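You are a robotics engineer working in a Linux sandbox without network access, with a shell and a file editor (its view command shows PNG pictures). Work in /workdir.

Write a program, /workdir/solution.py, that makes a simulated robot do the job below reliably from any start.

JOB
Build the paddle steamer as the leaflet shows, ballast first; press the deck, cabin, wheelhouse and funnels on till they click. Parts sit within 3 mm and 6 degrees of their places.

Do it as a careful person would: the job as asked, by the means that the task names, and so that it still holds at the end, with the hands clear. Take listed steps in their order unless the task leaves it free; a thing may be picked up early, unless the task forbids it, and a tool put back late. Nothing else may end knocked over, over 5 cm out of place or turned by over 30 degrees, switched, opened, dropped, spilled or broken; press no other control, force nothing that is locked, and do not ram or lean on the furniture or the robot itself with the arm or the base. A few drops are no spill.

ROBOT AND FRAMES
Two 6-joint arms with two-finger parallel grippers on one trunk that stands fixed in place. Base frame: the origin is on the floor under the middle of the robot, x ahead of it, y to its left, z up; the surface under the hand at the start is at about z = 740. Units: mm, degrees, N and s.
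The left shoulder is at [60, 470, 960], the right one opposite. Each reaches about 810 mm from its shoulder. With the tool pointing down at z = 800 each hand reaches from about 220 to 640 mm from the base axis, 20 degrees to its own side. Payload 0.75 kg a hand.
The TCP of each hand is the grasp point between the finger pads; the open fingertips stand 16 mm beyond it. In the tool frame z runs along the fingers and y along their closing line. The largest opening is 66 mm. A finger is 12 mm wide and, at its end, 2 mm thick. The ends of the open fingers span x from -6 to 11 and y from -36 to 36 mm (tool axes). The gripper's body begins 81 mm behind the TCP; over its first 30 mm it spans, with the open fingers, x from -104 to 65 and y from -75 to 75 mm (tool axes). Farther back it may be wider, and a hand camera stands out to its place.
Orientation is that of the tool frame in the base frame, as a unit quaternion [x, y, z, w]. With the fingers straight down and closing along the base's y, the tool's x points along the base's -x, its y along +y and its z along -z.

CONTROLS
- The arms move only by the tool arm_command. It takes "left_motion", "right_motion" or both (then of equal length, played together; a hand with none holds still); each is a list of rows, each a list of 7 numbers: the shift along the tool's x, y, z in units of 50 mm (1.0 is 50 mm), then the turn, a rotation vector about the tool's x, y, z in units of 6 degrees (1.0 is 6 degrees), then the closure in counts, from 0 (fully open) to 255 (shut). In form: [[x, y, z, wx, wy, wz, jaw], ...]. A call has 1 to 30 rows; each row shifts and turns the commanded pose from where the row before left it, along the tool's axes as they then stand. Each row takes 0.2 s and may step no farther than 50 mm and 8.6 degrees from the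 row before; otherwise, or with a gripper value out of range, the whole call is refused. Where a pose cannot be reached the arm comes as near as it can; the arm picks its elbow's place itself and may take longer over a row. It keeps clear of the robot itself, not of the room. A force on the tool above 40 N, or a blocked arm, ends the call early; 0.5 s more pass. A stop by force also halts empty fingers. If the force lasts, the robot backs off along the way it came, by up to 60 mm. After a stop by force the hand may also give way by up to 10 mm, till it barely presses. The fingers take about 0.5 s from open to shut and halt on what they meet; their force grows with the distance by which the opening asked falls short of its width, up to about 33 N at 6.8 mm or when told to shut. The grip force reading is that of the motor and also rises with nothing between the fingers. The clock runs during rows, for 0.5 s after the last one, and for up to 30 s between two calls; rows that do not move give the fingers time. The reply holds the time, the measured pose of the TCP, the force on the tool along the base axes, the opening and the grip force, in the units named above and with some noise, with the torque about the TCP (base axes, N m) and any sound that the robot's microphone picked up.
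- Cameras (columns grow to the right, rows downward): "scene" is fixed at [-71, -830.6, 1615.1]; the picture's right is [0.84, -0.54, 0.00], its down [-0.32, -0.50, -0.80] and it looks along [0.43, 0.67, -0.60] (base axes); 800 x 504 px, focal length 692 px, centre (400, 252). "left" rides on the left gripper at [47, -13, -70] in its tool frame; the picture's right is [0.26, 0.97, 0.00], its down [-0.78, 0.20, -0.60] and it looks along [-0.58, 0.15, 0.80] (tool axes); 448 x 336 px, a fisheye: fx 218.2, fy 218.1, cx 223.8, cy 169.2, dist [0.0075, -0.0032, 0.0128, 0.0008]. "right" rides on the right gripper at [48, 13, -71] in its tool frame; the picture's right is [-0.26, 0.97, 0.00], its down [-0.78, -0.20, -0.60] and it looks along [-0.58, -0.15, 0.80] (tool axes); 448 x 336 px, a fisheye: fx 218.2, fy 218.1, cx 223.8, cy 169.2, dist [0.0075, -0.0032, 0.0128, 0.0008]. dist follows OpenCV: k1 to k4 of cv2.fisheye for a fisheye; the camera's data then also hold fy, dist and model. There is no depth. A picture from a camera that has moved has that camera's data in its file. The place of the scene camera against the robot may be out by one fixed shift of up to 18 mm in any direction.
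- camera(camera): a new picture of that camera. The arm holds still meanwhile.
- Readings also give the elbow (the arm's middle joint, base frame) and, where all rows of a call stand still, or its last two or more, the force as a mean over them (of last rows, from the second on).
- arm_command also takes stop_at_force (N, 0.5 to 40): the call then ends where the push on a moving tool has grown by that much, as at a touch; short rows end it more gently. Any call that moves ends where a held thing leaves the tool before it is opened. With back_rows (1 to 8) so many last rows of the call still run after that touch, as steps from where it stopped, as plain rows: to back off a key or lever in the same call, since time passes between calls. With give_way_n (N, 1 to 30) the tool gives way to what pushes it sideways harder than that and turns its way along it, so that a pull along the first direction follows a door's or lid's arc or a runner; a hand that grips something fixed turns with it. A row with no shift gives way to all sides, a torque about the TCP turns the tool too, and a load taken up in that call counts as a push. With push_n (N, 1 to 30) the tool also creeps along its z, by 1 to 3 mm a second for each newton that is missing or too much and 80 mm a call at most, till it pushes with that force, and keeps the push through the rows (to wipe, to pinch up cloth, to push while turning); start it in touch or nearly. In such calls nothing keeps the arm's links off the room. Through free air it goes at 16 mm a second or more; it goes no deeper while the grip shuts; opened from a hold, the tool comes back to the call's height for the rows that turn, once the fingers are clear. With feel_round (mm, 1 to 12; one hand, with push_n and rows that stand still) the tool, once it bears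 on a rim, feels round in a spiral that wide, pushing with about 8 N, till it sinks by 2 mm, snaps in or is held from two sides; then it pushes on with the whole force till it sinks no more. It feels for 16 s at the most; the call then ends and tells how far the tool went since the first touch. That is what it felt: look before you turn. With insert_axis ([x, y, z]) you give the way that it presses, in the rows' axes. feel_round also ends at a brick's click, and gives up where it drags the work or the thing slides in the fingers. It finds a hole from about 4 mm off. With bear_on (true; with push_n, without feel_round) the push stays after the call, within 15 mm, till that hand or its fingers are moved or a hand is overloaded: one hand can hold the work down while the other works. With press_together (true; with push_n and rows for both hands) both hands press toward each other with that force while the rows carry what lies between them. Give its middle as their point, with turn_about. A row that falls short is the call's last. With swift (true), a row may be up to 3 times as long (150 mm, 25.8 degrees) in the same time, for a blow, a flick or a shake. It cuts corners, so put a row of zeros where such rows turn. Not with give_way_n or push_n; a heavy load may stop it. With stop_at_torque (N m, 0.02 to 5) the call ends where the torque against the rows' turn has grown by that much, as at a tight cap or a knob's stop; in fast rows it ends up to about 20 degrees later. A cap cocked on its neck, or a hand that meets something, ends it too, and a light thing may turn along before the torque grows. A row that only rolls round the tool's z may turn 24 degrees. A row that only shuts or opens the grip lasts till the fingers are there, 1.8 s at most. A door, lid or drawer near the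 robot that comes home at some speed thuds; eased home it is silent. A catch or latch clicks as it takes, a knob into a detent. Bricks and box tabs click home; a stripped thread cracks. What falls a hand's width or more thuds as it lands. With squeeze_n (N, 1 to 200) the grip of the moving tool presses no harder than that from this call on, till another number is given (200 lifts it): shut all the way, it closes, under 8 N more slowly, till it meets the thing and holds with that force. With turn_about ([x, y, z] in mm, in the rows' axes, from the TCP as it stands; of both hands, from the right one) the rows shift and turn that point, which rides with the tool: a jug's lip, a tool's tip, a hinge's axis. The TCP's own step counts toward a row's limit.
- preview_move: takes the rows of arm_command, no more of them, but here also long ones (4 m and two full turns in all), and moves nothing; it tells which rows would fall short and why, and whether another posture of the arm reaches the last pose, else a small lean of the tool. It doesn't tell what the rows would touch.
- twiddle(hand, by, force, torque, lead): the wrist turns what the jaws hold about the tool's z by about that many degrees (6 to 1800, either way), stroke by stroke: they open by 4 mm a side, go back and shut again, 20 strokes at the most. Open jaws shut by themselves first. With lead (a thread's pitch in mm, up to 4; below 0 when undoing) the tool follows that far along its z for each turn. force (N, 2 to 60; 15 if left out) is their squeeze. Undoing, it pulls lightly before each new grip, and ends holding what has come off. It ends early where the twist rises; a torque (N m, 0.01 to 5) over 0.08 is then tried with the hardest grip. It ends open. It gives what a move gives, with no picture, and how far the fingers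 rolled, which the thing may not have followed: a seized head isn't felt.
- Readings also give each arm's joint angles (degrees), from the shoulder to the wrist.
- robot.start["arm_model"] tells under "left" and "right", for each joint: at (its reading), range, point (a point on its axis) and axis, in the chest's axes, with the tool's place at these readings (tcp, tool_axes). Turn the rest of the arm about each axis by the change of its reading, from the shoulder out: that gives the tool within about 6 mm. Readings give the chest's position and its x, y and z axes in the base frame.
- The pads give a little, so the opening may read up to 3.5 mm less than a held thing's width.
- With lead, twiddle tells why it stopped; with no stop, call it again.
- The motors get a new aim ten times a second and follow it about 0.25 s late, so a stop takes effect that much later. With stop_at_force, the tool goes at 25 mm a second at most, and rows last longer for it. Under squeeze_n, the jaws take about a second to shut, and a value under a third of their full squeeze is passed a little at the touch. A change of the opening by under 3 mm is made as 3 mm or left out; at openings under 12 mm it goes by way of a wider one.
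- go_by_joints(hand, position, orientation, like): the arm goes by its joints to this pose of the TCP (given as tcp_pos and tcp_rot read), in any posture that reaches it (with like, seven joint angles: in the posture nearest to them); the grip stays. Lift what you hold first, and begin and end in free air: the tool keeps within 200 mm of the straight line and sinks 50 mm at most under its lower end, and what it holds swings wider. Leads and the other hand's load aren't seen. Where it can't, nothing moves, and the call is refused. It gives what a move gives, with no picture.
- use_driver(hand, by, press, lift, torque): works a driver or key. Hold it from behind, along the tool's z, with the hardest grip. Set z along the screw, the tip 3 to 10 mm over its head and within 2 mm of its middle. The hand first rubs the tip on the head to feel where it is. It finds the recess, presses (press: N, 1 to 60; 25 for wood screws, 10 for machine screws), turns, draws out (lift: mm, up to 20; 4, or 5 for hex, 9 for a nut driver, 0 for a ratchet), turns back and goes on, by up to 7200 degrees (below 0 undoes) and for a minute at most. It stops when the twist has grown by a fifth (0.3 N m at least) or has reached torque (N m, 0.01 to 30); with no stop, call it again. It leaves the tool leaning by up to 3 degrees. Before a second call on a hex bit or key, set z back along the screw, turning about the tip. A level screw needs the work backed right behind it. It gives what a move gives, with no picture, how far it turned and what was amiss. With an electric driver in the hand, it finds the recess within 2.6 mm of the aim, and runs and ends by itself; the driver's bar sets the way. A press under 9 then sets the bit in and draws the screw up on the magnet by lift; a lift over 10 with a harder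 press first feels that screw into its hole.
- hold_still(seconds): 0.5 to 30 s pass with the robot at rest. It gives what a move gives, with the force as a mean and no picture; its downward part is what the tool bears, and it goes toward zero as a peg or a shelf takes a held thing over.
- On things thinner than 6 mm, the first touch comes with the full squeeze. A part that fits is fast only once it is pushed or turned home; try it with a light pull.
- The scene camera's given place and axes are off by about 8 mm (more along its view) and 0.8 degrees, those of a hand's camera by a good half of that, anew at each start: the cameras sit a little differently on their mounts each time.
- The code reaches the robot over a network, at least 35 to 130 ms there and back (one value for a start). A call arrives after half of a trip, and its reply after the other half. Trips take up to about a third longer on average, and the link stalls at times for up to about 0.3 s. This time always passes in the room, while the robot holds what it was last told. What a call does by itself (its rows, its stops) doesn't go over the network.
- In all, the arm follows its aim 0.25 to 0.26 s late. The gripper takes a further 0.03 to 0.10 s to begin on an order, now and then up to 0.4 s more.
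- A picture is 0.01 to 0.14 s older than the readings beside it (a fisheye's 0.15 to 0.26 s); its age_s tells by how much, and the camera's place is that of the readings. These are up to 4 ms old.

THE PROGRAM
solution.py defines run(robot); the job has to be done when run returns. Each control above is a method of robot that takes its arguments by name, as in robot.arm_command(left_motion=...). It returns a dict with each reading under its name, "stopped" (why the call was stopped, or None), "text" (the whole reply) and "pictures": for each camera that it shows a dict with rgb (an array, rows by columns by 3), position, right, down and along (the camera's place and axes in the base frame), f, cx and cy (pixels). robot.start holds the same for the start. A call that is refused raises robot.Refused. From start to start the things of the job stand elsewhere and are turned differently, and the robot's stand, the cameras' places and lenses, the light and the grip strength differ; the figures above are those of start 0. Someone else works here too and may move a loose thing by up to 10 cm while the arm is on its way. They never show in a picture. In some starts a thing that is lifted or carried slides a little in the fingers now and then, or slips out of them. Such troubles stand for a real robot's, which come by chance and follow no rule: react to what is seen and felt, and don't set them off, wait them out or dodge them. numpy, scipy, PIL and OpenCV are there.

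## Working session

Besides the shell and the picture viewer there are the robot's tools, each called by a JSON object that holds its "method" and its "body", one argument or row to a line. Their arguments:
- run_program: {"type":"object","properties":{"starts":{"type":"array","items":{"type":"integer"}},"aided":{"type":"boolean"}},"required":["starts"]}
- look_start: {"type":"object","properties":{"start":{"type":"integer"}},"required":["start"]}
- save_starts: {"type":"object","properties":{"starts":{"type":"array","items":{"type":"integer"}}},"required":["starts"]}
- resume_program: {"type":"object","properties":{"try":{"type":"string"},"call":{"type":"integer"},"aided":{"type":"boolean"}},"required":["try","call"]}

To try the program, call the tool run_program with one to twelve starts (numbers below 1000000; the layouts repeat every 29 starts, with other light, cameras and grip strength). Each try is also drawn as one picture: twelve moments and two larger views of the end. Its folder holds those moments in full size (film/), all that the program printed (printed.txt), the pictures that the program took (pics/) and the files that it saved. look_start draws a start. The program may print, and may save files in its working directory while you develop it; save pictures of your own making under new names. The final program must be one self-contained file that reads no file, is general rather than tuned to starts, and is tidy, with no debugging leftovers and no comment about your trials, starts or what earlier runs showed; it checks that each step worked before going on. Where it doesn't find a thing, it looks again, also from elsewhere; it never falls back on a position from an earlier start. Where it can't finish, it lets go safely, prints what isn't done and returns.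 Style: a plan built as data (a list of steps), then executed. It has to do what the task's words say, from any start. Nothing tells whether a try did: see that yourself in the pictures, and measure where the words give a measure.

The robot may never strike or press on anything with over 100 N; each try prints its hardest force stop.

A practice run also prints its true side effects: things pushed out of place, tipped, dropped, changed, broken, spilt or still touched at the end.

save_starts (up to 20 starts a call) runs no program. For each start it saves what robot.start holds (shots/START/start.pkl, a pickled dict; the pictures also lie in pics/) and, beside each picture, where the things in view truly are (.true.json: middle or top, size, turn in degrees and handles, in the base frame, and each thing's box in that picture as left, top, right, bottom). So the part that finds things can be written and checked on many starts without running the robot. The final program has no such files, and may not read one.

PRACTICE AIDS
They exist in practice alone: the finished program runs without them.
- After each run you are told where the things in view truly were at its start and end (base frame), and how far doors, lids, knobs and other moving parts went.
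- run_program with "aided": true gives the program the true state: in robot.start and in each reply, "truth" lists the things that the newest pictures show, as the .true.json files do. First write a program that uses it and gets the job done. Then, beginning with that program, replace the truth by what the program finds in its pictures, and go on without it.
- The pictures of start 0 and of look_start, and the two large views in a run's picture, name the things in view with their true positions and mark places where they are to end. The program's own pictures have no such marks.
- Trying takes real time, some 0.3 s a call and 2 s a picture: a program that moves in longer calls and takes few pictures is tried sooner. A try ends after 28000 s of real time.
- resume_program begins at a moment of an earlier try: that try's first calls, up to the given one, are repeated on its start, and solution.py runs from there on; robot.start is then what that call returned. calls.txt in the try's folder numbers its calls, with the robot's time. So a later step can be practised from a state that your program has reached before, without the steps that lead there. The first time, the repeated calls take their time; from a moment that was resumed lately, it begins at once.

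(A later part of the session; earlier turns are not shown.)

```bash
cd /workdir; grep -n -B14 -A10 "passed its" runs/026_start47/trace.txt | cut -c1-230 | head -60; echo; grep -n -B10 -A6 "passed its" runs/026_start53/trace.txt | cut -c1-230 | head -70; grep -h calibrated runs/026*/trace.txt | cut -c1-200
```

```text
239-568 1143s held mast best[0] q[1.2 1.2 1.0 1.0 0.9 0.8] change[-0.3 -0.0 -0.9 0.1 0.4 -0.0] grip[] plumb[-0.0 -0.0 1.0]
240-568 1143s boat  q[0.30] length[381.26] moved[-0.3 -0.4 0.2 0.1 0.0 -0.0] z[0.45]
241-568 1143s aim mast off[0.4 -0.3 20.8 0.1 0.0 0.1]
242-568 1143s over  off[0.4 -0.3 20.8]
243-569 1145s in  off[0.5 0.8 11.8] want[11]
244-570 1147s seat  off[0.4 0.9 0.6]
245-573 1151s boat  q[0.30] length[311.36] moved[0.7 0.3 -0.2 0.1 0.0 0.2] z[0.30]
246-573 1151s check mast score[1.42] off[-0.1 0.8 0.4 0.8 -0.4 -0.2]
247-573 1151s == aft funnel top cpu[103.00]
248-578 1162s find funnel top score[1.21 1.03]
249-581 1171s last funnel top score[0.69] moved[-2.2 0.1 -0.7 0.0 0.0 -1.1] cost[8.34] tilt[48.50]
250-585 1176s grip funnel top gap[20.20] width[22] miss[0.3 0.2 -1.2 -0.5 0.3 -0.0] shut[-0.8 0.3 0.1 -0.1 -0.3 -0.1]
251-588 1185s held funnel top best[4] q[0.6 0.5 0.6 0.5 0.8 0.7] change[-6.1 0.2 4.7 0.4 -19.8 0.5] grip[] plumb[0.7 -0.0 0.7]
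252-588 1185s put funnel top tilt[61.24] at[300.0 -300.0 740.0]
253:590 1188s   ! stopped in row 6 (right hand): the force on the tool passed its limit at 61 N (the readings are from after the stop); the commanded pose is now the measured one [] 
254:590 1188s MISHAP the right arm fell short: stopped in row 6 (right hand): the force on the tool passed its limit at 61 N (the readings are from after the stop); the commanded pose is now the measured one 
255-590 1188s == aft funnel top cpu[105.51]
256-595 1206s held funnel top best[0] q[0.7 0.5 0.6 0.4 0.3 0.3] change[-0.2 -0.0 -0.0 0.0 -0.3 0.0] grip[] plumb[0.7 -0.0 0.7]
257-595 1206s put funnel top tilt[28.45] at[232.5 -260.0 751.0]
258-598 1211s down  miss[0.0 -0.1 -0.7 0.1 0.0 0.2]
259-601 1215s == aft funnel top cpu[107.77]
260-606 1225s find funnel top score[1.37 1.21]
261-609 1233s last funnel top score[1.40] moved[1.1 -1.2 -1.0 -0.1 -0.4 0.3] cost[1.21] tilt[7.65]
262-612 1238s touch funnel top spare[1.79] rise[0.89] F[-1.7 -3.2 11.8]
263-614 1241s grip funnel top gap[20.00] width[22] miss[-0.3 -0.1 0.7 0.0 -0.0 0.2] shut[0.0 0.0 -0.1 -0.0 -0.0 -0.0]
264-617 1248s held funnel top best[0] q[1.4 1.4 1.4 1.4 1.2 1.2] change[-0.3 -0.3 0.6 -0.2 0.4 -0.0] grip[] plumb[-0.1 0.0 1.0]

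74-249 496s held deck best[0] q[1.2 1.2 1.2 1.2 0.9 0.9] change[-0.0 0.0 0.0 0.1 -0.5 -0.0] grip[] plumb[-0.4 0.0 0.9]
75-249 496s put deck tilt[23.10] at[380.0 280.0 750.0]
76-252 500s down  miss[0.8 -0.5 -1.0 -0.1 -0.2 -0.1]
77-255 505s == deck cpu[45.18]
78-260 514s find deck score[1.18]
79-264 528s last deck score[0.94] moved[-0.1 -1.8 -0.7 -0.6 0.1 -0.1] cost[0.03] tilt[0.08]
80-268 534s grip deck gap[38.20] width[38.30] miss[0.0 -0.3 -0.0 -0.0 0.1 -0.1] shut[0.0 0.3 -0.0 -0.1 0.0 0.1]
81-272 545s held deck best[0] q[1.3 1.2 1.2 1.2 1.0 1.0] change[0.3 -0.0 0.1 -0.0 -0.2 -0.1] grip[] plumb[0.0 -0.0 1.0]
82-272 545s boat  q[0.52] length[108.93] moved[0.1 1.3 -2.5 0.9 -0.7 -0.2] z[0.30]
83-272 545s aim deck off[1.1 -0.5 30.6 -0.6 0.8 0.2]
84:274 551s   ! stopped in row 16 (left hand): the force on the tool passed its limit at 44 N (the readings are from after the stop); the commanded pose is now the measured one [] 
85:274 551s MISHAP the left arm fell short: stopped in row 16 (left hand): the force on the tool passed its limit at 44 N (the readings are from after the stop); the commanded pose is now the measured one 
86-274 551s == deck cpu[50.20]
87-277 558s held deck best[0] q[1.3 1.2 1.2 1.2 1.0 1.0] change[0.0 0.1 -0.6 -2.2 -1.5 0.1] grip[] plumb[0.0 -0.0 1.0]
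88-277 558s boat  q[0.56] length[85.11] moved[-0.1 -0.2 -0.3 -0.1 -0.0 0.0] z[0.05]
89-277 558s aim deck off[3.4 1.8 29.8 1.8 2.2 0.2]
90:279 563s   ! stopped in row 15 (left hand): the force on the tool passed its limit at 44 N (the readings are from after the stop); the commanded pose is now the measured one [] 
91:279 563s MISHAP the left arm fell short: stopped in row 15 (left hand): the force on the tool passed its limit at 44 N (the readings are from after the stop); the commanded pose is now the measured one 
92-279 563s == deck cpu[53.41]
93-282 570s held deck best[0] q[1.3 1.3 1.3 1.3 1.0 1.0] change[0.1 0.1 -0.6 -2.3 -0.4 0.4] grip[] plumb[0.0 -0.0 1.0]
94-282 570s boat  q[0.56] length[95.16] moved[0.0 0.2 0.2 0.1 0.0 -0.0] z[0.22]
95-282 570s aim deck off[2.6 1.9 28.7 0.3 2.1 -0.2]
96-285 574s held deck best[0] q[1.5 1.4 1.4 1.4 1.2 1.2] change[0.1 0.2 -0.5 -2.3 -0.3 0.5] grip[] plumb[0.0 -0.0 1.0]
97-285 574s boat  q[0.54] length[282.01] moved[1.5 0.4 0.3 -0.2 0.1 0.6] z[0.54]
74 148s calibrated  n[8] worst[3.70] offsets[1.4 -0.1 -0.4 -2.2 2.8 1.1 1.2 -0.0 -0.1 -2.3 -0.9 0.3]
74 148s calibrated  n[30] worst[3.82] offsets[1.3 0.0 -0.6 -2.2 3.0 1.7 1.2 -0.2 0.2 -2.5 -1.1 1.0]
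71 143s calibrated  n[8] worst[1.82] offsets[0.3 0.1 -0.7 -0.2 1.5 -0.1 1.2 -0.1 -0.0 -3.1 -0.8 1.2]
71 143s calibrated  n[29] worst[4.82] offsets[0.5 0.7 -1.8 0.1 2.0 0.2 0.9 -0.0 -0.1 -3.3 -1.0 1.4]
73 142s calibrated  n[8] worst[24.45] offsets[0.5 -0.2 -0.0 0.8 -0.2 2.4 -0.7 -0.2 -0.2 2.9 -1.6 1.9]
105 216s calibrated  n[8] worst[3.26] offsets[0.3 -0.1 -0.2 1.1 -0.0 2.8 -0.8 -0.2 -0.1 2.8 -1.5 2.5]
105 216s calibrated  n[50] worst[4.26] offsets[0.4 0.1 -0.5 1.0 0.1 2.7 -0.8 -0.1 -0.4 2.8 -1.4 2.5]
74 147s calibrated  n[8] worst[1.78] offsets[-0.6 -0.0 -0.1 3.2 -0.4 -1.3 -0.4 0.3 -0.9 1.1 -0.4 -0.6]
74 147s calibrated  n[33] worst[3.67] offsets[-0.6 -0.1 -0.1 3.2 -0.5 -2.1 -0.5 0.2 -0.8 1.1 -0.4 -1.4]
74 147s calibrated  n[8] worst[4.38] offsets[-0.9 0.1 -0.2 2.9 0.3 3.3 -0.8 -0.4 -0.0 1.7 0.9 4.1]
74 147s calibrated  n[29] worst[4.43] offsets[-0.8 0.2 -0.4 2.9 0.3 3.4 -0.9 -0.3 -0.1 1.8 0.9 4.1]
73 146s calibrated  n[8] worst[3.51] offsets[1.8 -0.0 -0.1 -3.9 -0.6 -1.0 -0.4 -0.1 -0.4 1.0 -1.5 -2.4]
73 146s calibrated  n[31] worst[4.77] offsets[1.8 0.2 -0.8 -3.7 0.0 -0.5 -0.5 -0.1 -0.3 1.0 -1.5 -1.7]
73 147s calibrated  n[8] worst[1.45] offsets[0.4 -0.2 -0.0 -1.1 0.7 2.2 0.7 0.1 0.1 -3.2 0.7 -1.9]
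73 147s calibrated  n[28] worst[5.11] offsets[0.4 -0.1 -0.2 -0.9 0.7 2.3 0.6 0.1 0.0 -3.3 0.6 -1.8]
72 140s calibrated  n[8] worst[2.77] offsets[1.5 0.1 -0.4 -2.5 1.3 4.0 1.3 0.0 0.0 -3.0 -1.3 1.9]
72 140s calibrated  n[31] worst[5.45] offsets[1.6 0.3 -0.8 -2.2 1.4 4.2 1.0 0.1 -0.1 -3.1 -1.4 1.9]
76 149s calibrated  n[8] worst[1.41] offsets[1.5 -0.2 -0.0 -3.5 0.0 1.1 0.6 0.0 -0.2 -1.9 -0.5 0.0]
76 149s calibrated  n[27] worst[5.89] offsets[1.6 -0.3 0.0 -3.5 -0.0 0.9 0.6 0.1 -0.3 -1.8 -0.6 -0.3]
73 147s calibrated  n[8] worst[1.61] offsets[1.0 -0.1 -0.2 -3.6 -1.4 2.4 -0.0 0.1 -0.1 -1.7 -0.2 -0.2]
73 147s calibrated  n[30] worst[6.26] offsets[1.0 -0.0 -0.5 -3.4 -1.3 2.5 -0.1 0.2 -0.4 -1.9 -0.0 -0.1]
```

```bash
cd /workdir/dev; cat tr.py calls.py; cat ../src/l_survey.py
```

```text
"""tr.py RUN word [a-b]: truth of things over time"""
from tv import *
run,word=sys.argv[1:3]; a,b=map(int,sys.argv[3].split('-')) if len(sys.argv)>3 else (0,9999); last=None
for e in entries(run):
    if e[0]=='call' and a<=e[1]<=b and e[4].get('truth'):
        T=[(t['name'][-8:],[round(x) for x in t['centre']],round(t['yaw']),t.get('tilt')) for t in e[4]['truth'] if word in t['name'] and 'centre' in t]
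        if T and T!=last: print(e[1],round(e[4].get('time',0)),e[2],*T); last=T
from tv import *
run=sys.argv[1]; a,b=map(int,sys.argv[2].split('-'))
for e in entries(run):
    if e[0]=='call' and a<=e[1]<=b:
        r=e[4]
        if 't' in sys.argv[3:]: print(e[1],e[2],r['text'][:900]); continue
        if e[2]=='camera': continue
        h=e[3].get('hand') or [k for k in e[3] if k.endswith('_motion')][0].split('_')[0]
        print(e[1],e[2],h,len(e[3].get(h+'_motion',[])),r[h+'_tcp_pos'],'F',r[h+'_force'],'T',r[h+'_torque'],'gap',r[h+'_finger_gap'],r[h+'_finger_force'],r['stopped'])
# ---------------------------------------------------------------- the first look round, and calibration

OFFSET_DOUBT = np.array([1.2, 0.6, 0.6, 3, 2.5, 3])
CELL = 4
TABLE_CELLS = np.stack(np.meshgrid(*(np.arange(a, b, CELL) for a, b in zip(TABLE_FROM, TABLE_TO)), TABLE + BOARD), -1)[:, :, 0]
WOOD = np.array([1.15, 1, 0.74])


def balance_white(arm, views):
    """Sets the camera's gains so that the table's wood has its usual colour."""
    wood = []
    for view in views:
        pixels = view.project(TABLE_CELLS[10:-10, 10:-50])
        colours = sample(view.rgb, pixels[view.shows(pixels) & (sample(view.open, pixels) == 1)])
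        hue, saturation, value = cv2.cvtColor(colours[None] / 255, cv2.COLOR_RGB2HSV)[0].T
        wood.append(colours[(abs(hue - 40) < 18) & (saturation > 0.12) & (value > 0.3)])
    wood = np.vstack(wood)
    arm.gains = arm.gains * WOOD / np.median(wood / wood[:, 1:2], 0)
    for view in views:
        view.develop(arm.gains)


def find_mount(arm, views):
    """Finds how the camera sits on the hand, from where the fingers show in its pictures."""
    for view in views:
        view.frame, view.fingers = arm.mount, []
    about_camera = lever(-arm.mount[:3, 3])
    found = fit(views, [(fingers(views[0].gap), pose())], pose(), about_camera @ doubt(4.5, 0.3) @ about_camera.T,
                ((30, 12), (20, 8), *FAR[2:]), limit=600)
    arm.mount = inverse(found.frame) @ arm.mount
    for view in views:
        arm.placed(view)


def paint_map(views, paint):
    """How much each cell of the table looks like the paint; near pictures count most."""
    total, weight = 0, 1e-3
    for view in views:
        pixels = view.project(TABLE_CELLS)
        clear = view.shows(pixels) * sample(view.open, pixels) * (300 / np.linalg.norm(TABLE_CELLS - view.eye, axis=-1)) ** 4
        total, weight = total + clear * sample(view.like(paint), pixels), weight + clear
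    return total / weight


def hull_spot(views):
    red = cv2.blur(paint_map(views, "red"), (110 // CELL, 110 // CELL))
    return TABLE_CELLS[np.unravel_index(red.argmax(), red.shape)] - BOARD * Z


def find_boards(views):
    teal = cv2.morphologyEx((paint_map(views, "teal") > 0.5).astype(np.uint8), cv2.MORPH_CLOSE, np.ones((3, 3)))
    boards = []
    for outline in cv2.findContours(teal, cv2.RETR_EXTERNAL, cv2.CHAIN_APPROX_SIMPLE)[0]:
        middle, (length, width), yaw = cv2.minAreaRect(outline)
        if min(length, width) * CELL > 180:
            guess = pose([*TABLE_FROM + np.array(middle) * CELL, TABLE], turn(Z * (yaw + 90 * (length > width))))
            found = fit(views, [(KINDS["board"].shape, pose())], guess, doubt([15, 15, 0.1], [0.1, 0.1, 5]), FAR[1:-1],
                        wobble=doubt(2, 0.7), limit=200)
            boards.append(Thing(KINDS["board"], found.frame))
    return boards


def find_leaflet(views):
    """Tries places for the leaflet, and takes the one with most white just within its outline and least just beyond."""
    kind = KINDS["leaflet"]
    foot = [(0, y, 10, 0, y, -20) for y in range(-200, 201, 40)]
    sides = [(0, 198 * side, z, 0, 225 * side, z) for side in (1, -1) for z in (10, 40, 70)]
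    probes = apply(spin(Y * 27), np.reshape(foot + sides, (-1, 3)))
    probes[:, 0] += np.minimum(probes[:, 2], 0)
    probes[:, 2] = np.maximum(probes[:, 2], 0)
    frames = np.array([pose([x, y, TABLE], turn(Z * yaw)) for x in range(560, 840, 10) for y in range(-300, 301, 20)
                       for yaw in range(-12, 13, 4)])
    points, total, weight = apply(frames, probes), 0, 0.1
    for view in views:
        pixels = view.project(points)
        clear = view.shows(pixels) * sample(view.open, pixels) * (300 / np.linalg.norm(points - view.eye, axis=-1)) ** 2
        total, weight = total + clear * sample(view.like("white"), pixels), weight + clear
    white = total / weight
    guess = frames[(white[:, ::2] * (1 - white[:, 1::2])).sum(1).argmax()]
    return Thing(kind, fit(views, [(kind.shape, pose())], guess, doubt([10, 15, 0.1], [0.1, 1, 3]), FAR[1:-1],
                           wobble=doubt(2, 0.7), limit=200).frame)


def sighting(view, landmark, starts, prior, schedule):
    """What one picture tells of a landmark: its pose against the camera, and a weight for the errors of that."""
    solids = [(landmark.kind.shape, pose())]
    found = max((fit([view], solids, start, prior, schedule, limit=300) for start in starts), key=lambda f: f.quality)
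    found = fit([view], solids, found.frame, doubt(15, 5), NEAR, limit=900)
    if found.quality < 0.38 or found.length < (450 if landmark.kind.name == "hull" else 120):
        return []
    arm = lever(found.frame[:3, 3] - view.eye)
    spread = np.linalg.inv(found.evidence + 1e-4 * np.eye(6)) + doubt(0.5, [0.7, 0.7, 0.2]) + arm @ doubt(0.4, 0.1) @ arm.T
    return [(view, landmark, inverse(view.frame) @ found.frame, np.linalg.cholesky(np.linalg.inv(spread)).T)]


def calibrate(arms, sightings):
    """Finds the joints' offsets and the landmarks' places that make the sightings agree; returns the worst miss."""
    views, seen, relatives, weights = zip(*sightings)
    landmarks, reads = list(dict.fromkeys(seen)), np.array([view.read for view in views])
    which, owners = [landmarks.index(landmark) for landmark in seen], [arms.index(view.arm) for view in views]

    def unpack(values):
        frames = [nudged(landmark.frame, np.array([x, y, 0, 0, 0, yaw]) * 30)
                  for landmark, (x, y, yaw) in zip(landmarks, values[12:].reshape(-1, 3))]
        return values[:12].reshape(2, 6) * OFFSET_DOUBT, np.array(frames)

    def misses(values):
        offsets, frames = unpack(values)
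        cameras = np.array([arm.pose_at(reads + offset) @ arm.mount for arm, offset in zip(arms, offsets)])
        errors = difference(cameras[owners, np.arange(len(views))] @ relatives, frames[which])
        return np.r_[np.einsum("nij,nj->ni", weights, errors).ravel(), values]

    values = np.zeros(12 + 3 * len(landmarks))
    for loss in ("soft_l1", "cauchy"):
        values = least_squares(misses, values, loss=loss, f_scale=2, max_nfev=30).x
    worst, (offsets, frames) = abs(misses(values)).max(), unpack(values)
    for arm, offset in zip(arms, offsets):
        arm.offsets = offset
    for landmark, frame in zip(landmarks, frames):
        landmark.frame = frame
    trace("calibrated", "", n=len(views), worst=worst, offsets=offsets.ravel())  # DEV
    return worst


def look(room, arm, point, distance, earlier=(), floor=TABLE + 70):
    """Takes a picture of a point, from a side unlike those of the earlier pictures."""
    tool = viewpoint(room, arm, point, distance, [view.fingers[0][1] for view in earlier if view.arm is arm], floor)
    if tool is None:
        raise Mishap(f"the {arm.name} camera cannot look there")
    arm.set_opening(WIDEST, at_once=False)
    travel(room, arm, tool, floor - 5)
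    return arm.snap()


def table_spots(arm):
    """Points on an arm's half of the table whose surroundings together cover it."""
    return [np.array([x, y * arm.side, TABLE]) for x, y in ((330, 200), (310, 450), (520, 450), (700, 450), (720, 260), (560, 210))]


def sight_hull(room, arms, hull, views):
    """Close looks at the hull. The arms take turns, so that the sightings disagree if it is moved meanwhile."""
    sightings = []
    for arm, count in ((arms[1], 2), (arms[0], 4), (arms[1], 2)):
        arm.offsets = np.zeros(6)
        for _ in range(count):
            view = look(room, arm, hull.middle, 170, views, TABLE + 95)
            views.append(view)
            starts = guesses(view, hull.kind, view.project(hull_spot([view])), 90, TABLE)
            for found in sighting(view, hull, starts, doubt(15, 5), FAR):
                sightings.append(found)
                seen = view.frame @ found[2]
                hull.frame = hull.kind.resting(turn(Z * heading(seen[:, 0])), np.r_[hull.kind.middle(seen)[:2], TABLE])
        park(room, arm)
    return sightings


def survey(room, arms):
    """Looks over the whole table with each camera, calibrates the arms, and finds what stands there."""
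    views = []
    for arm, other in (arms, arms[::-1]):
        park(room, other)
        for spot in table_spots(arm):
            views.append(look(room, arm, spot, 235, views, TABLE + 125))
        balance_white(arm, views[-6:])
        find_mount(arm, views[-6:])
    hull = Thing(KINDS["hull"], pose(hull_spot(views)))
    for tolerance in (14, 14, np.inf):
        sightings = sight_hull(room, arms, hull, views)
        if len(sightings) >= 3 and calibrate(arms, sightings) < tolerance:
            break
    else:
        raise Mishap("the hull was not found")
    room.boards = find_boards([view.arm.placed(view) for view in views])
    calibrate(arms, [found for view in views for landmark in [*room.boards, hull]
                     for found in sighting(view, landmark, [landmark.frame], doubt(4, 1.5), MEDIUM)])
    room.leaflet, room.loose = [find_leaflet([view.arm.placed(view) for view in views])], [hull]
    scan(room, views)
    trace("survey", "", views, [(t.kind.name, t.frame, t.score) for t in room.boards + room.leaflet + room.loose])  # DEV
```

```bash
cd /workdir/dev; export OMP_NUM_THREADS=1 OPENBLAS_NUM_THREADS=1; python calls.py 026_start53 269-292; python tr.py 026_start53 deck 269-300; python tr.py 026_start53 hull 269-300; python tr.py 026_start53 paddle 269-300; python calls.py 026_start53 274-274 t; python calls.py 026_start47 579-596; python tr.py 026_start47 "funnel top" 570-600; python tv.py 026_start47 578,581,588,595 z45
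```

```text
269 arm_command left 6 [373.1, 258.6, 796.2] F [0.6, -0.6, -1.7] T [0.03, -0.02, 0.03] gap 38.2 33.4 None
270 arm_command left 30 [318.5, 24.0, 842.6] F [-1.5, 3.5, -1.3] T [-0.03, -0.01, -0.08] gap 38.2 32.7 None
271 arm_command left 11 [274.4, -29.8, 826.6] F [-0.8, 0.7, -1.9] T [-0.01, -0.04, 0.0] gap 38.2 33.0 None
273 go_by_joints left 0 [274.4, -29.8, 826.8] F [-0.5, 1.5, -1.2] T [0.01, 0.02, 0.02] gap 38.2 33.0 None
274 arm_command left 16 [208.2, -30.3, 860.9] F [0.3, 1.0, 5.5] T [0.12, 0.27, -0.18] gap 38.6 32.7 stopped in row 16 (left hand): the force on the tool passed its limit at 44 N (the readings are from after the stop); the commanded pose is now the measured one
275 go_by_joints left 0 [208.2, -30.0, 861.2] F [-1.3, 1.7, 0.4] T [-0.05, 0.0, 0.05] gap 38.6 32.7 None
276 arm_command left 14 [276.6, -28.4, 825.4] F [1.0, -0.4, -1.8] T [0.08, 0.0, -0.04] gap 38.4 33.1 None
278 go_by_joints left 0 [276.2, -29.2, 825.7] F [0.7, -0.3, -1.9] T [-0.03, -0.05, 0.06] gap 38.4 32.9 None
279 arm_command left 16 [207.4, -27.8, 861.8] F [0.5, 0.8, 4.8] T [0.18, 0.32, -0.14] gap 38.4 32.7 stopped in row 15 (left hand): the force on the tool passed its limit at 44 N (the readings are from after the stop); the commanded pose is now the measured one
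280 go_by_joints left 0 [207.5, -27.6, 862.3] F [0.2, 1.2, -1.3] T [-0.04, 0.0, -0.01] gap 38.4 33.0 None
281 arm_command left 14 [275.9, -28.0, 824.2] F [1.7, -1.0, -0.8] T [0.04, 0.01, -0.02] gap 38.4 32.8 None
283 go_by_joints left 0 [276.0, -28.4, 824.2] F [1.4, -1.4, -1.8] T [0.04, -0.03, 0.01] gap 38.4 33.1 None
284 arm_command left 11 [241.1, -84.0, 823.5] F [0.7, -1.6, -1.1] T [0.01, -0.01, 0.04] gap 38.4 32.6 None
286 go_by_joints left 0 [241.3, -84.1, 822.5] F [0.1, -0.1, -1.6] T [-0.02, -0.01, 0.01] gap 38.4 32.7 None
287 arm_command left 11 [274.1, -28.2, 823.6] F [0.7, -0.3, -2.3] T [-0.06, 0.01, 0.0] gap 38.4 32.9 None
288 go_by_joints left 0 [274.0, -28.3, 823.6] F [0.2, 0.2, -0.7] T [0.04, -0.02, -0.03] gap 38.4 33.3 None
289 arm_command left 6 [273.5, -27.8, 806.8] F [-0.8, 0.9, -1.0] T [-0.03, 0.04, -0.01] gap 38.4 32.4 None
290 arm_command left 4 [273.2, -30.3, 807.1] F [0.6, -1.3, -2.5] T [-0.01, 0.02, -0.02] gap 38.4 33.0 None
291 arm_command left 4 [273.2, -26.7, 806.0] F [-0.4, 2.3, -1.9] T [0.01, -0.01, 0.01] gap 38.4 33.2 None
292 arm_command left 4 [273.9, -31.2, 807.6] F [0.9, -1.7, -1.3] T [0.01, 0.01, -0.02] gap 38.4 33.3 None
269 535 arm_command ('mer deck', [378, 281, 782], 74, 0)
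270 542 arm_command ('mer deck', [308, 17, 826], -132, 1)
271 545 arm_command ('mer deck', [277, -41, 809], -90, 1)
274 551 arm_command ('mer deck', [210, -42, 843], -91, 3)
275 554 go_by_joints ('mer deck', [210, -41, 844], -91, 3)
276 558 arm_command ('mer deck', [279, -39, 808], -90, 3)
277 0 camera ('mer deck', [280, -40, 808], -90, 3)
278 559 go_by_joints ('mer deck', [279, -40, 808], -90, 3)
279 563 arm_command ('mer deck', [210, -39, 844], -91, 2)
280 566 go_by_joints ('mer deck', [210, -38, 845], -91, 2)
281 570 arm_command ('mer deck', [279, -39, 807], -91, 2)
284 574 arm_command ('mer deck', [245, -94, 805], -91, 2)
285 0 camera ('mer deck', [245, -95, 805], -91, 2)
286 575 go_by_joints ('mer deck', [244, -95, 804], -91, 2)
287 578 arm_command ('mer deck', [278, -39, 806], -90, 0)
289 580 arm_command ('mer deck', [277, -38, 789], -90, 0)
290 582 arm_command ('mer deck', [277, -41, 790], -90, 1)
291 583 arm_command ('mer deck', [277, -37, 789], -90, 0)
292 585 arm_command ('mer deck', [278, -42, 791], -90, 1)
294 586 arm_command ('mer deck', [277, -39, 791], -90, 0)
295 588 arm_command ('mer deck', [277, -39, 782], -90, 0)
296 590 arm_command ('mer deck', [277, -40, 782], -90, 0)
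299 593 arm_command ('mer deck', [277, -39, 781], -90, 0)
269 535 arm_command ('mer hull', [277, -15, 760], -90, 0)
296 590 arm_command ('mer hull', [277, -15, 761], -90, 0)
297 591 arm_command ('mer hull', [277, -15, 760], -90, 0)
269 535 arm_command ('le wheel', [277, 102, 770], -90, 11)
274 arm_command time: 550.7
left_tcp_pos: [208.2, -30.3, 860.9]
left_tcp_rot: [0.715, -0.699, 0.021, 0.009]
left_force: [0.3, 1.0, 5.5]
left_torque: [0.12, 0.27, -0.18]
left_finger_gap: 38.6
left_finger_force: 32.7
left_joint angles: [73.6, 37.6, 0.0, 72.0, -0.3, 67.7, 165.0]
left_elbow: [124.8, 249.1, 1160.9]
right_tcp_pos: [294.8, -444.6, 950.2]
right_tcp_rot: [-0.5, 0.866, 0.027, 0.0]
right_force: [0.0, 0.4, 0.7]
right_torque: [-0.01, 0.02, -0.01]
right_finger_gap: 65.9
right_finger_force: 0.1
right_joint angles: [3.8, -18.2, 0.0, 130.5, 3.0, 69.1, -57.4]
right_elbow: [23.0, -471.9, 1264.0]
left joints allow a turn about the tool's z of: [340.0, -10.0]
chest position: [0.1, 0.1, 960.0]
chest axes: [[1.0, 0.0, 0.0], [0.0, 1.0, 0.0], [0.0, 0.0, 1.0]]
stops so far: 1, the hardest at 44 N
stopped in row 16 (left hand): the force on the tool passed its limit at 44 N (the readings are from after the stop);
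579 go_by_joints right 0 [642.2, -244.3, 830.1] F [0.1, 0.6, -1.1] T [0.04, -0.02, 0.04] gap 65.5 0.0 None
580 arm_command right 27 [624.4, -236.7, 786.8] F [-2.3, -1.1, 0.4] T [0.02, -0.01, 0.03] gap 43.7 0.1 None
582 go_by_joints right 0 [624.9, -236.6, 787.3] F [0.1, 0.1, -0.1] T [0.0, 0.03, 0.03] gap 43.7 0.1 None
583 arm_command right 6 [644.5, -236.4, 768.3] F [-1.8, -0.5, 1.5] T [0.03, 0.03, 0.04] gap 43.7 0.0 None
584 arm_command right 4 [643.9, -234.6, 767.9] F [0.1, 0.9, -0.4] T [0.05, 0.03, 0.03] gap 43.7 0.0 None
585 arm_command right 2 [644.5, -234.3, 768.5] F [1.1, 0.3, -0.5] T [-0.02, 0.01, 0.02] gap 20.2 32.7 None
586 arm_command right 6 [645.2, -235.1, 797.8] F [1.3, 1.4, -1.5] T [0.01, -0.01, 0.04] gap 20.2 33.8 None
587 arm_command right 30 [295.3, -311.8, 780.7] F [0.1, -0.1, 0.4] T [0.01, 0.06, 0.01] gap 20.2 32.7 None
589 go_by_joints right 0 [295.1, -311.9, 780.6] F [-0.6, 0.6, 0.3] T [-0.03, -0.03, -0.04] gap 20.2 33.8 None
590 arm_command right 7 [299.6, -314.2, 778.6] F [-0.4, -0.1, 5.2] T [-0.93, -0.1, -0.24] gap 20.2 32.7 stopped in row 6 (right hand): the force on the tool passed its limit at 61 N (the readings are from after the stop); the commanded pose is now the measured one
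591 go_by_joints right 0 [298.6, -314.5, 778.3] F [-0.3, -0.3, 0.1] T [0.04, 0.0, 0.04] gap 20.2 32.7 None
592 arm_command right 30 [263.1, -289.5, 876.4] F [-0.4, -0.8, -1.5] T [-0.04, -0.06, -0.1] gap 20.2 32.6 None
593 arm_command right 30 [245.9, -265.5, 880.5] F [-0.1, 0.1, -1.1] T [0.0, -0.04, -0.07] gap 20.2 33.4 None
594 arm_command right 9 [244.6, -264.3, 791.1] F [0.3, -0.1, 0.0] T [-0.02, 0.03, -0.02] gap 20.2 32.6 None
596 go_by_joints right 0 [244.7, -264.2, 791.1] F [0.0, 0.6, -0.7] T [0.04, 0.0, -0.05] gap 20.2 33.0 None
570 1147 arm_command ('nnel top', [655, -238, 755], -172, 0) ('nnel top', [598, -229, 755], 122, 0)
585 1176 arm_command ('nnel top', [655, -238, 756], -172, 0) ('nnel top', [598, -229, 755], 122, 0)
586 1178 arm_command ('nnel top', [656, -238, 785], -172, 0) ('nnel top', [598, -229, 755], 122, 0)
587 1185 arm_command ('nnel top', [296, -301, 769], -169, 90) ('nnel top', [598, -229, 755], 122, 0)
589 1186 go_by_joints ('nnel top', [296, -302, 769], -169, 90) ('nnel top', [598, -229, 755], 122, 0)
590 1188 arm_command ('nnel top', [300, -302, 771], -102, 106) ('nnel top', [598, -229, 755], 122, 0)
591 1191 go_by_joints ('nnel top', [299, -302, 770], -102, 106) ('nnel top', [598, -229, 755], 122, 0)
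592 1198 arm_command ('nnel top', [256, -280, 867], -97, 67) ('nnel top', [598, -229, 755], 122, 0)
593 1204 arm_command ('nnel top', [238, -263, 866], 4, 18) ('nnel top', [598, -229, 755], 122, 0)
594 1206 arm_command ('nnel top', [237, -262, 776], 8, 19) ('nnel top', [598, -229, 755], 122, 0)
596 1208 go_by_joints ('nnel top', [238, -262, 776], 8, 19) ('nnel top', [598, -229, 755], 122, 0)
597 1209 arm_command ('nnel top', [239, -263, 757], 9, 19) ('nnel top', [598, -229, 755], 122, 0)
598 1211 arm_command ('nnel top', [238, -262, 751], 9, 19) ('nnel top', [598, -229, 755], 122, 0)
600 1214 arm_command ('nnel top', [239, -260, 747], 9, 0) ('nnel top', [598, -229, 755], 122, 0)
```

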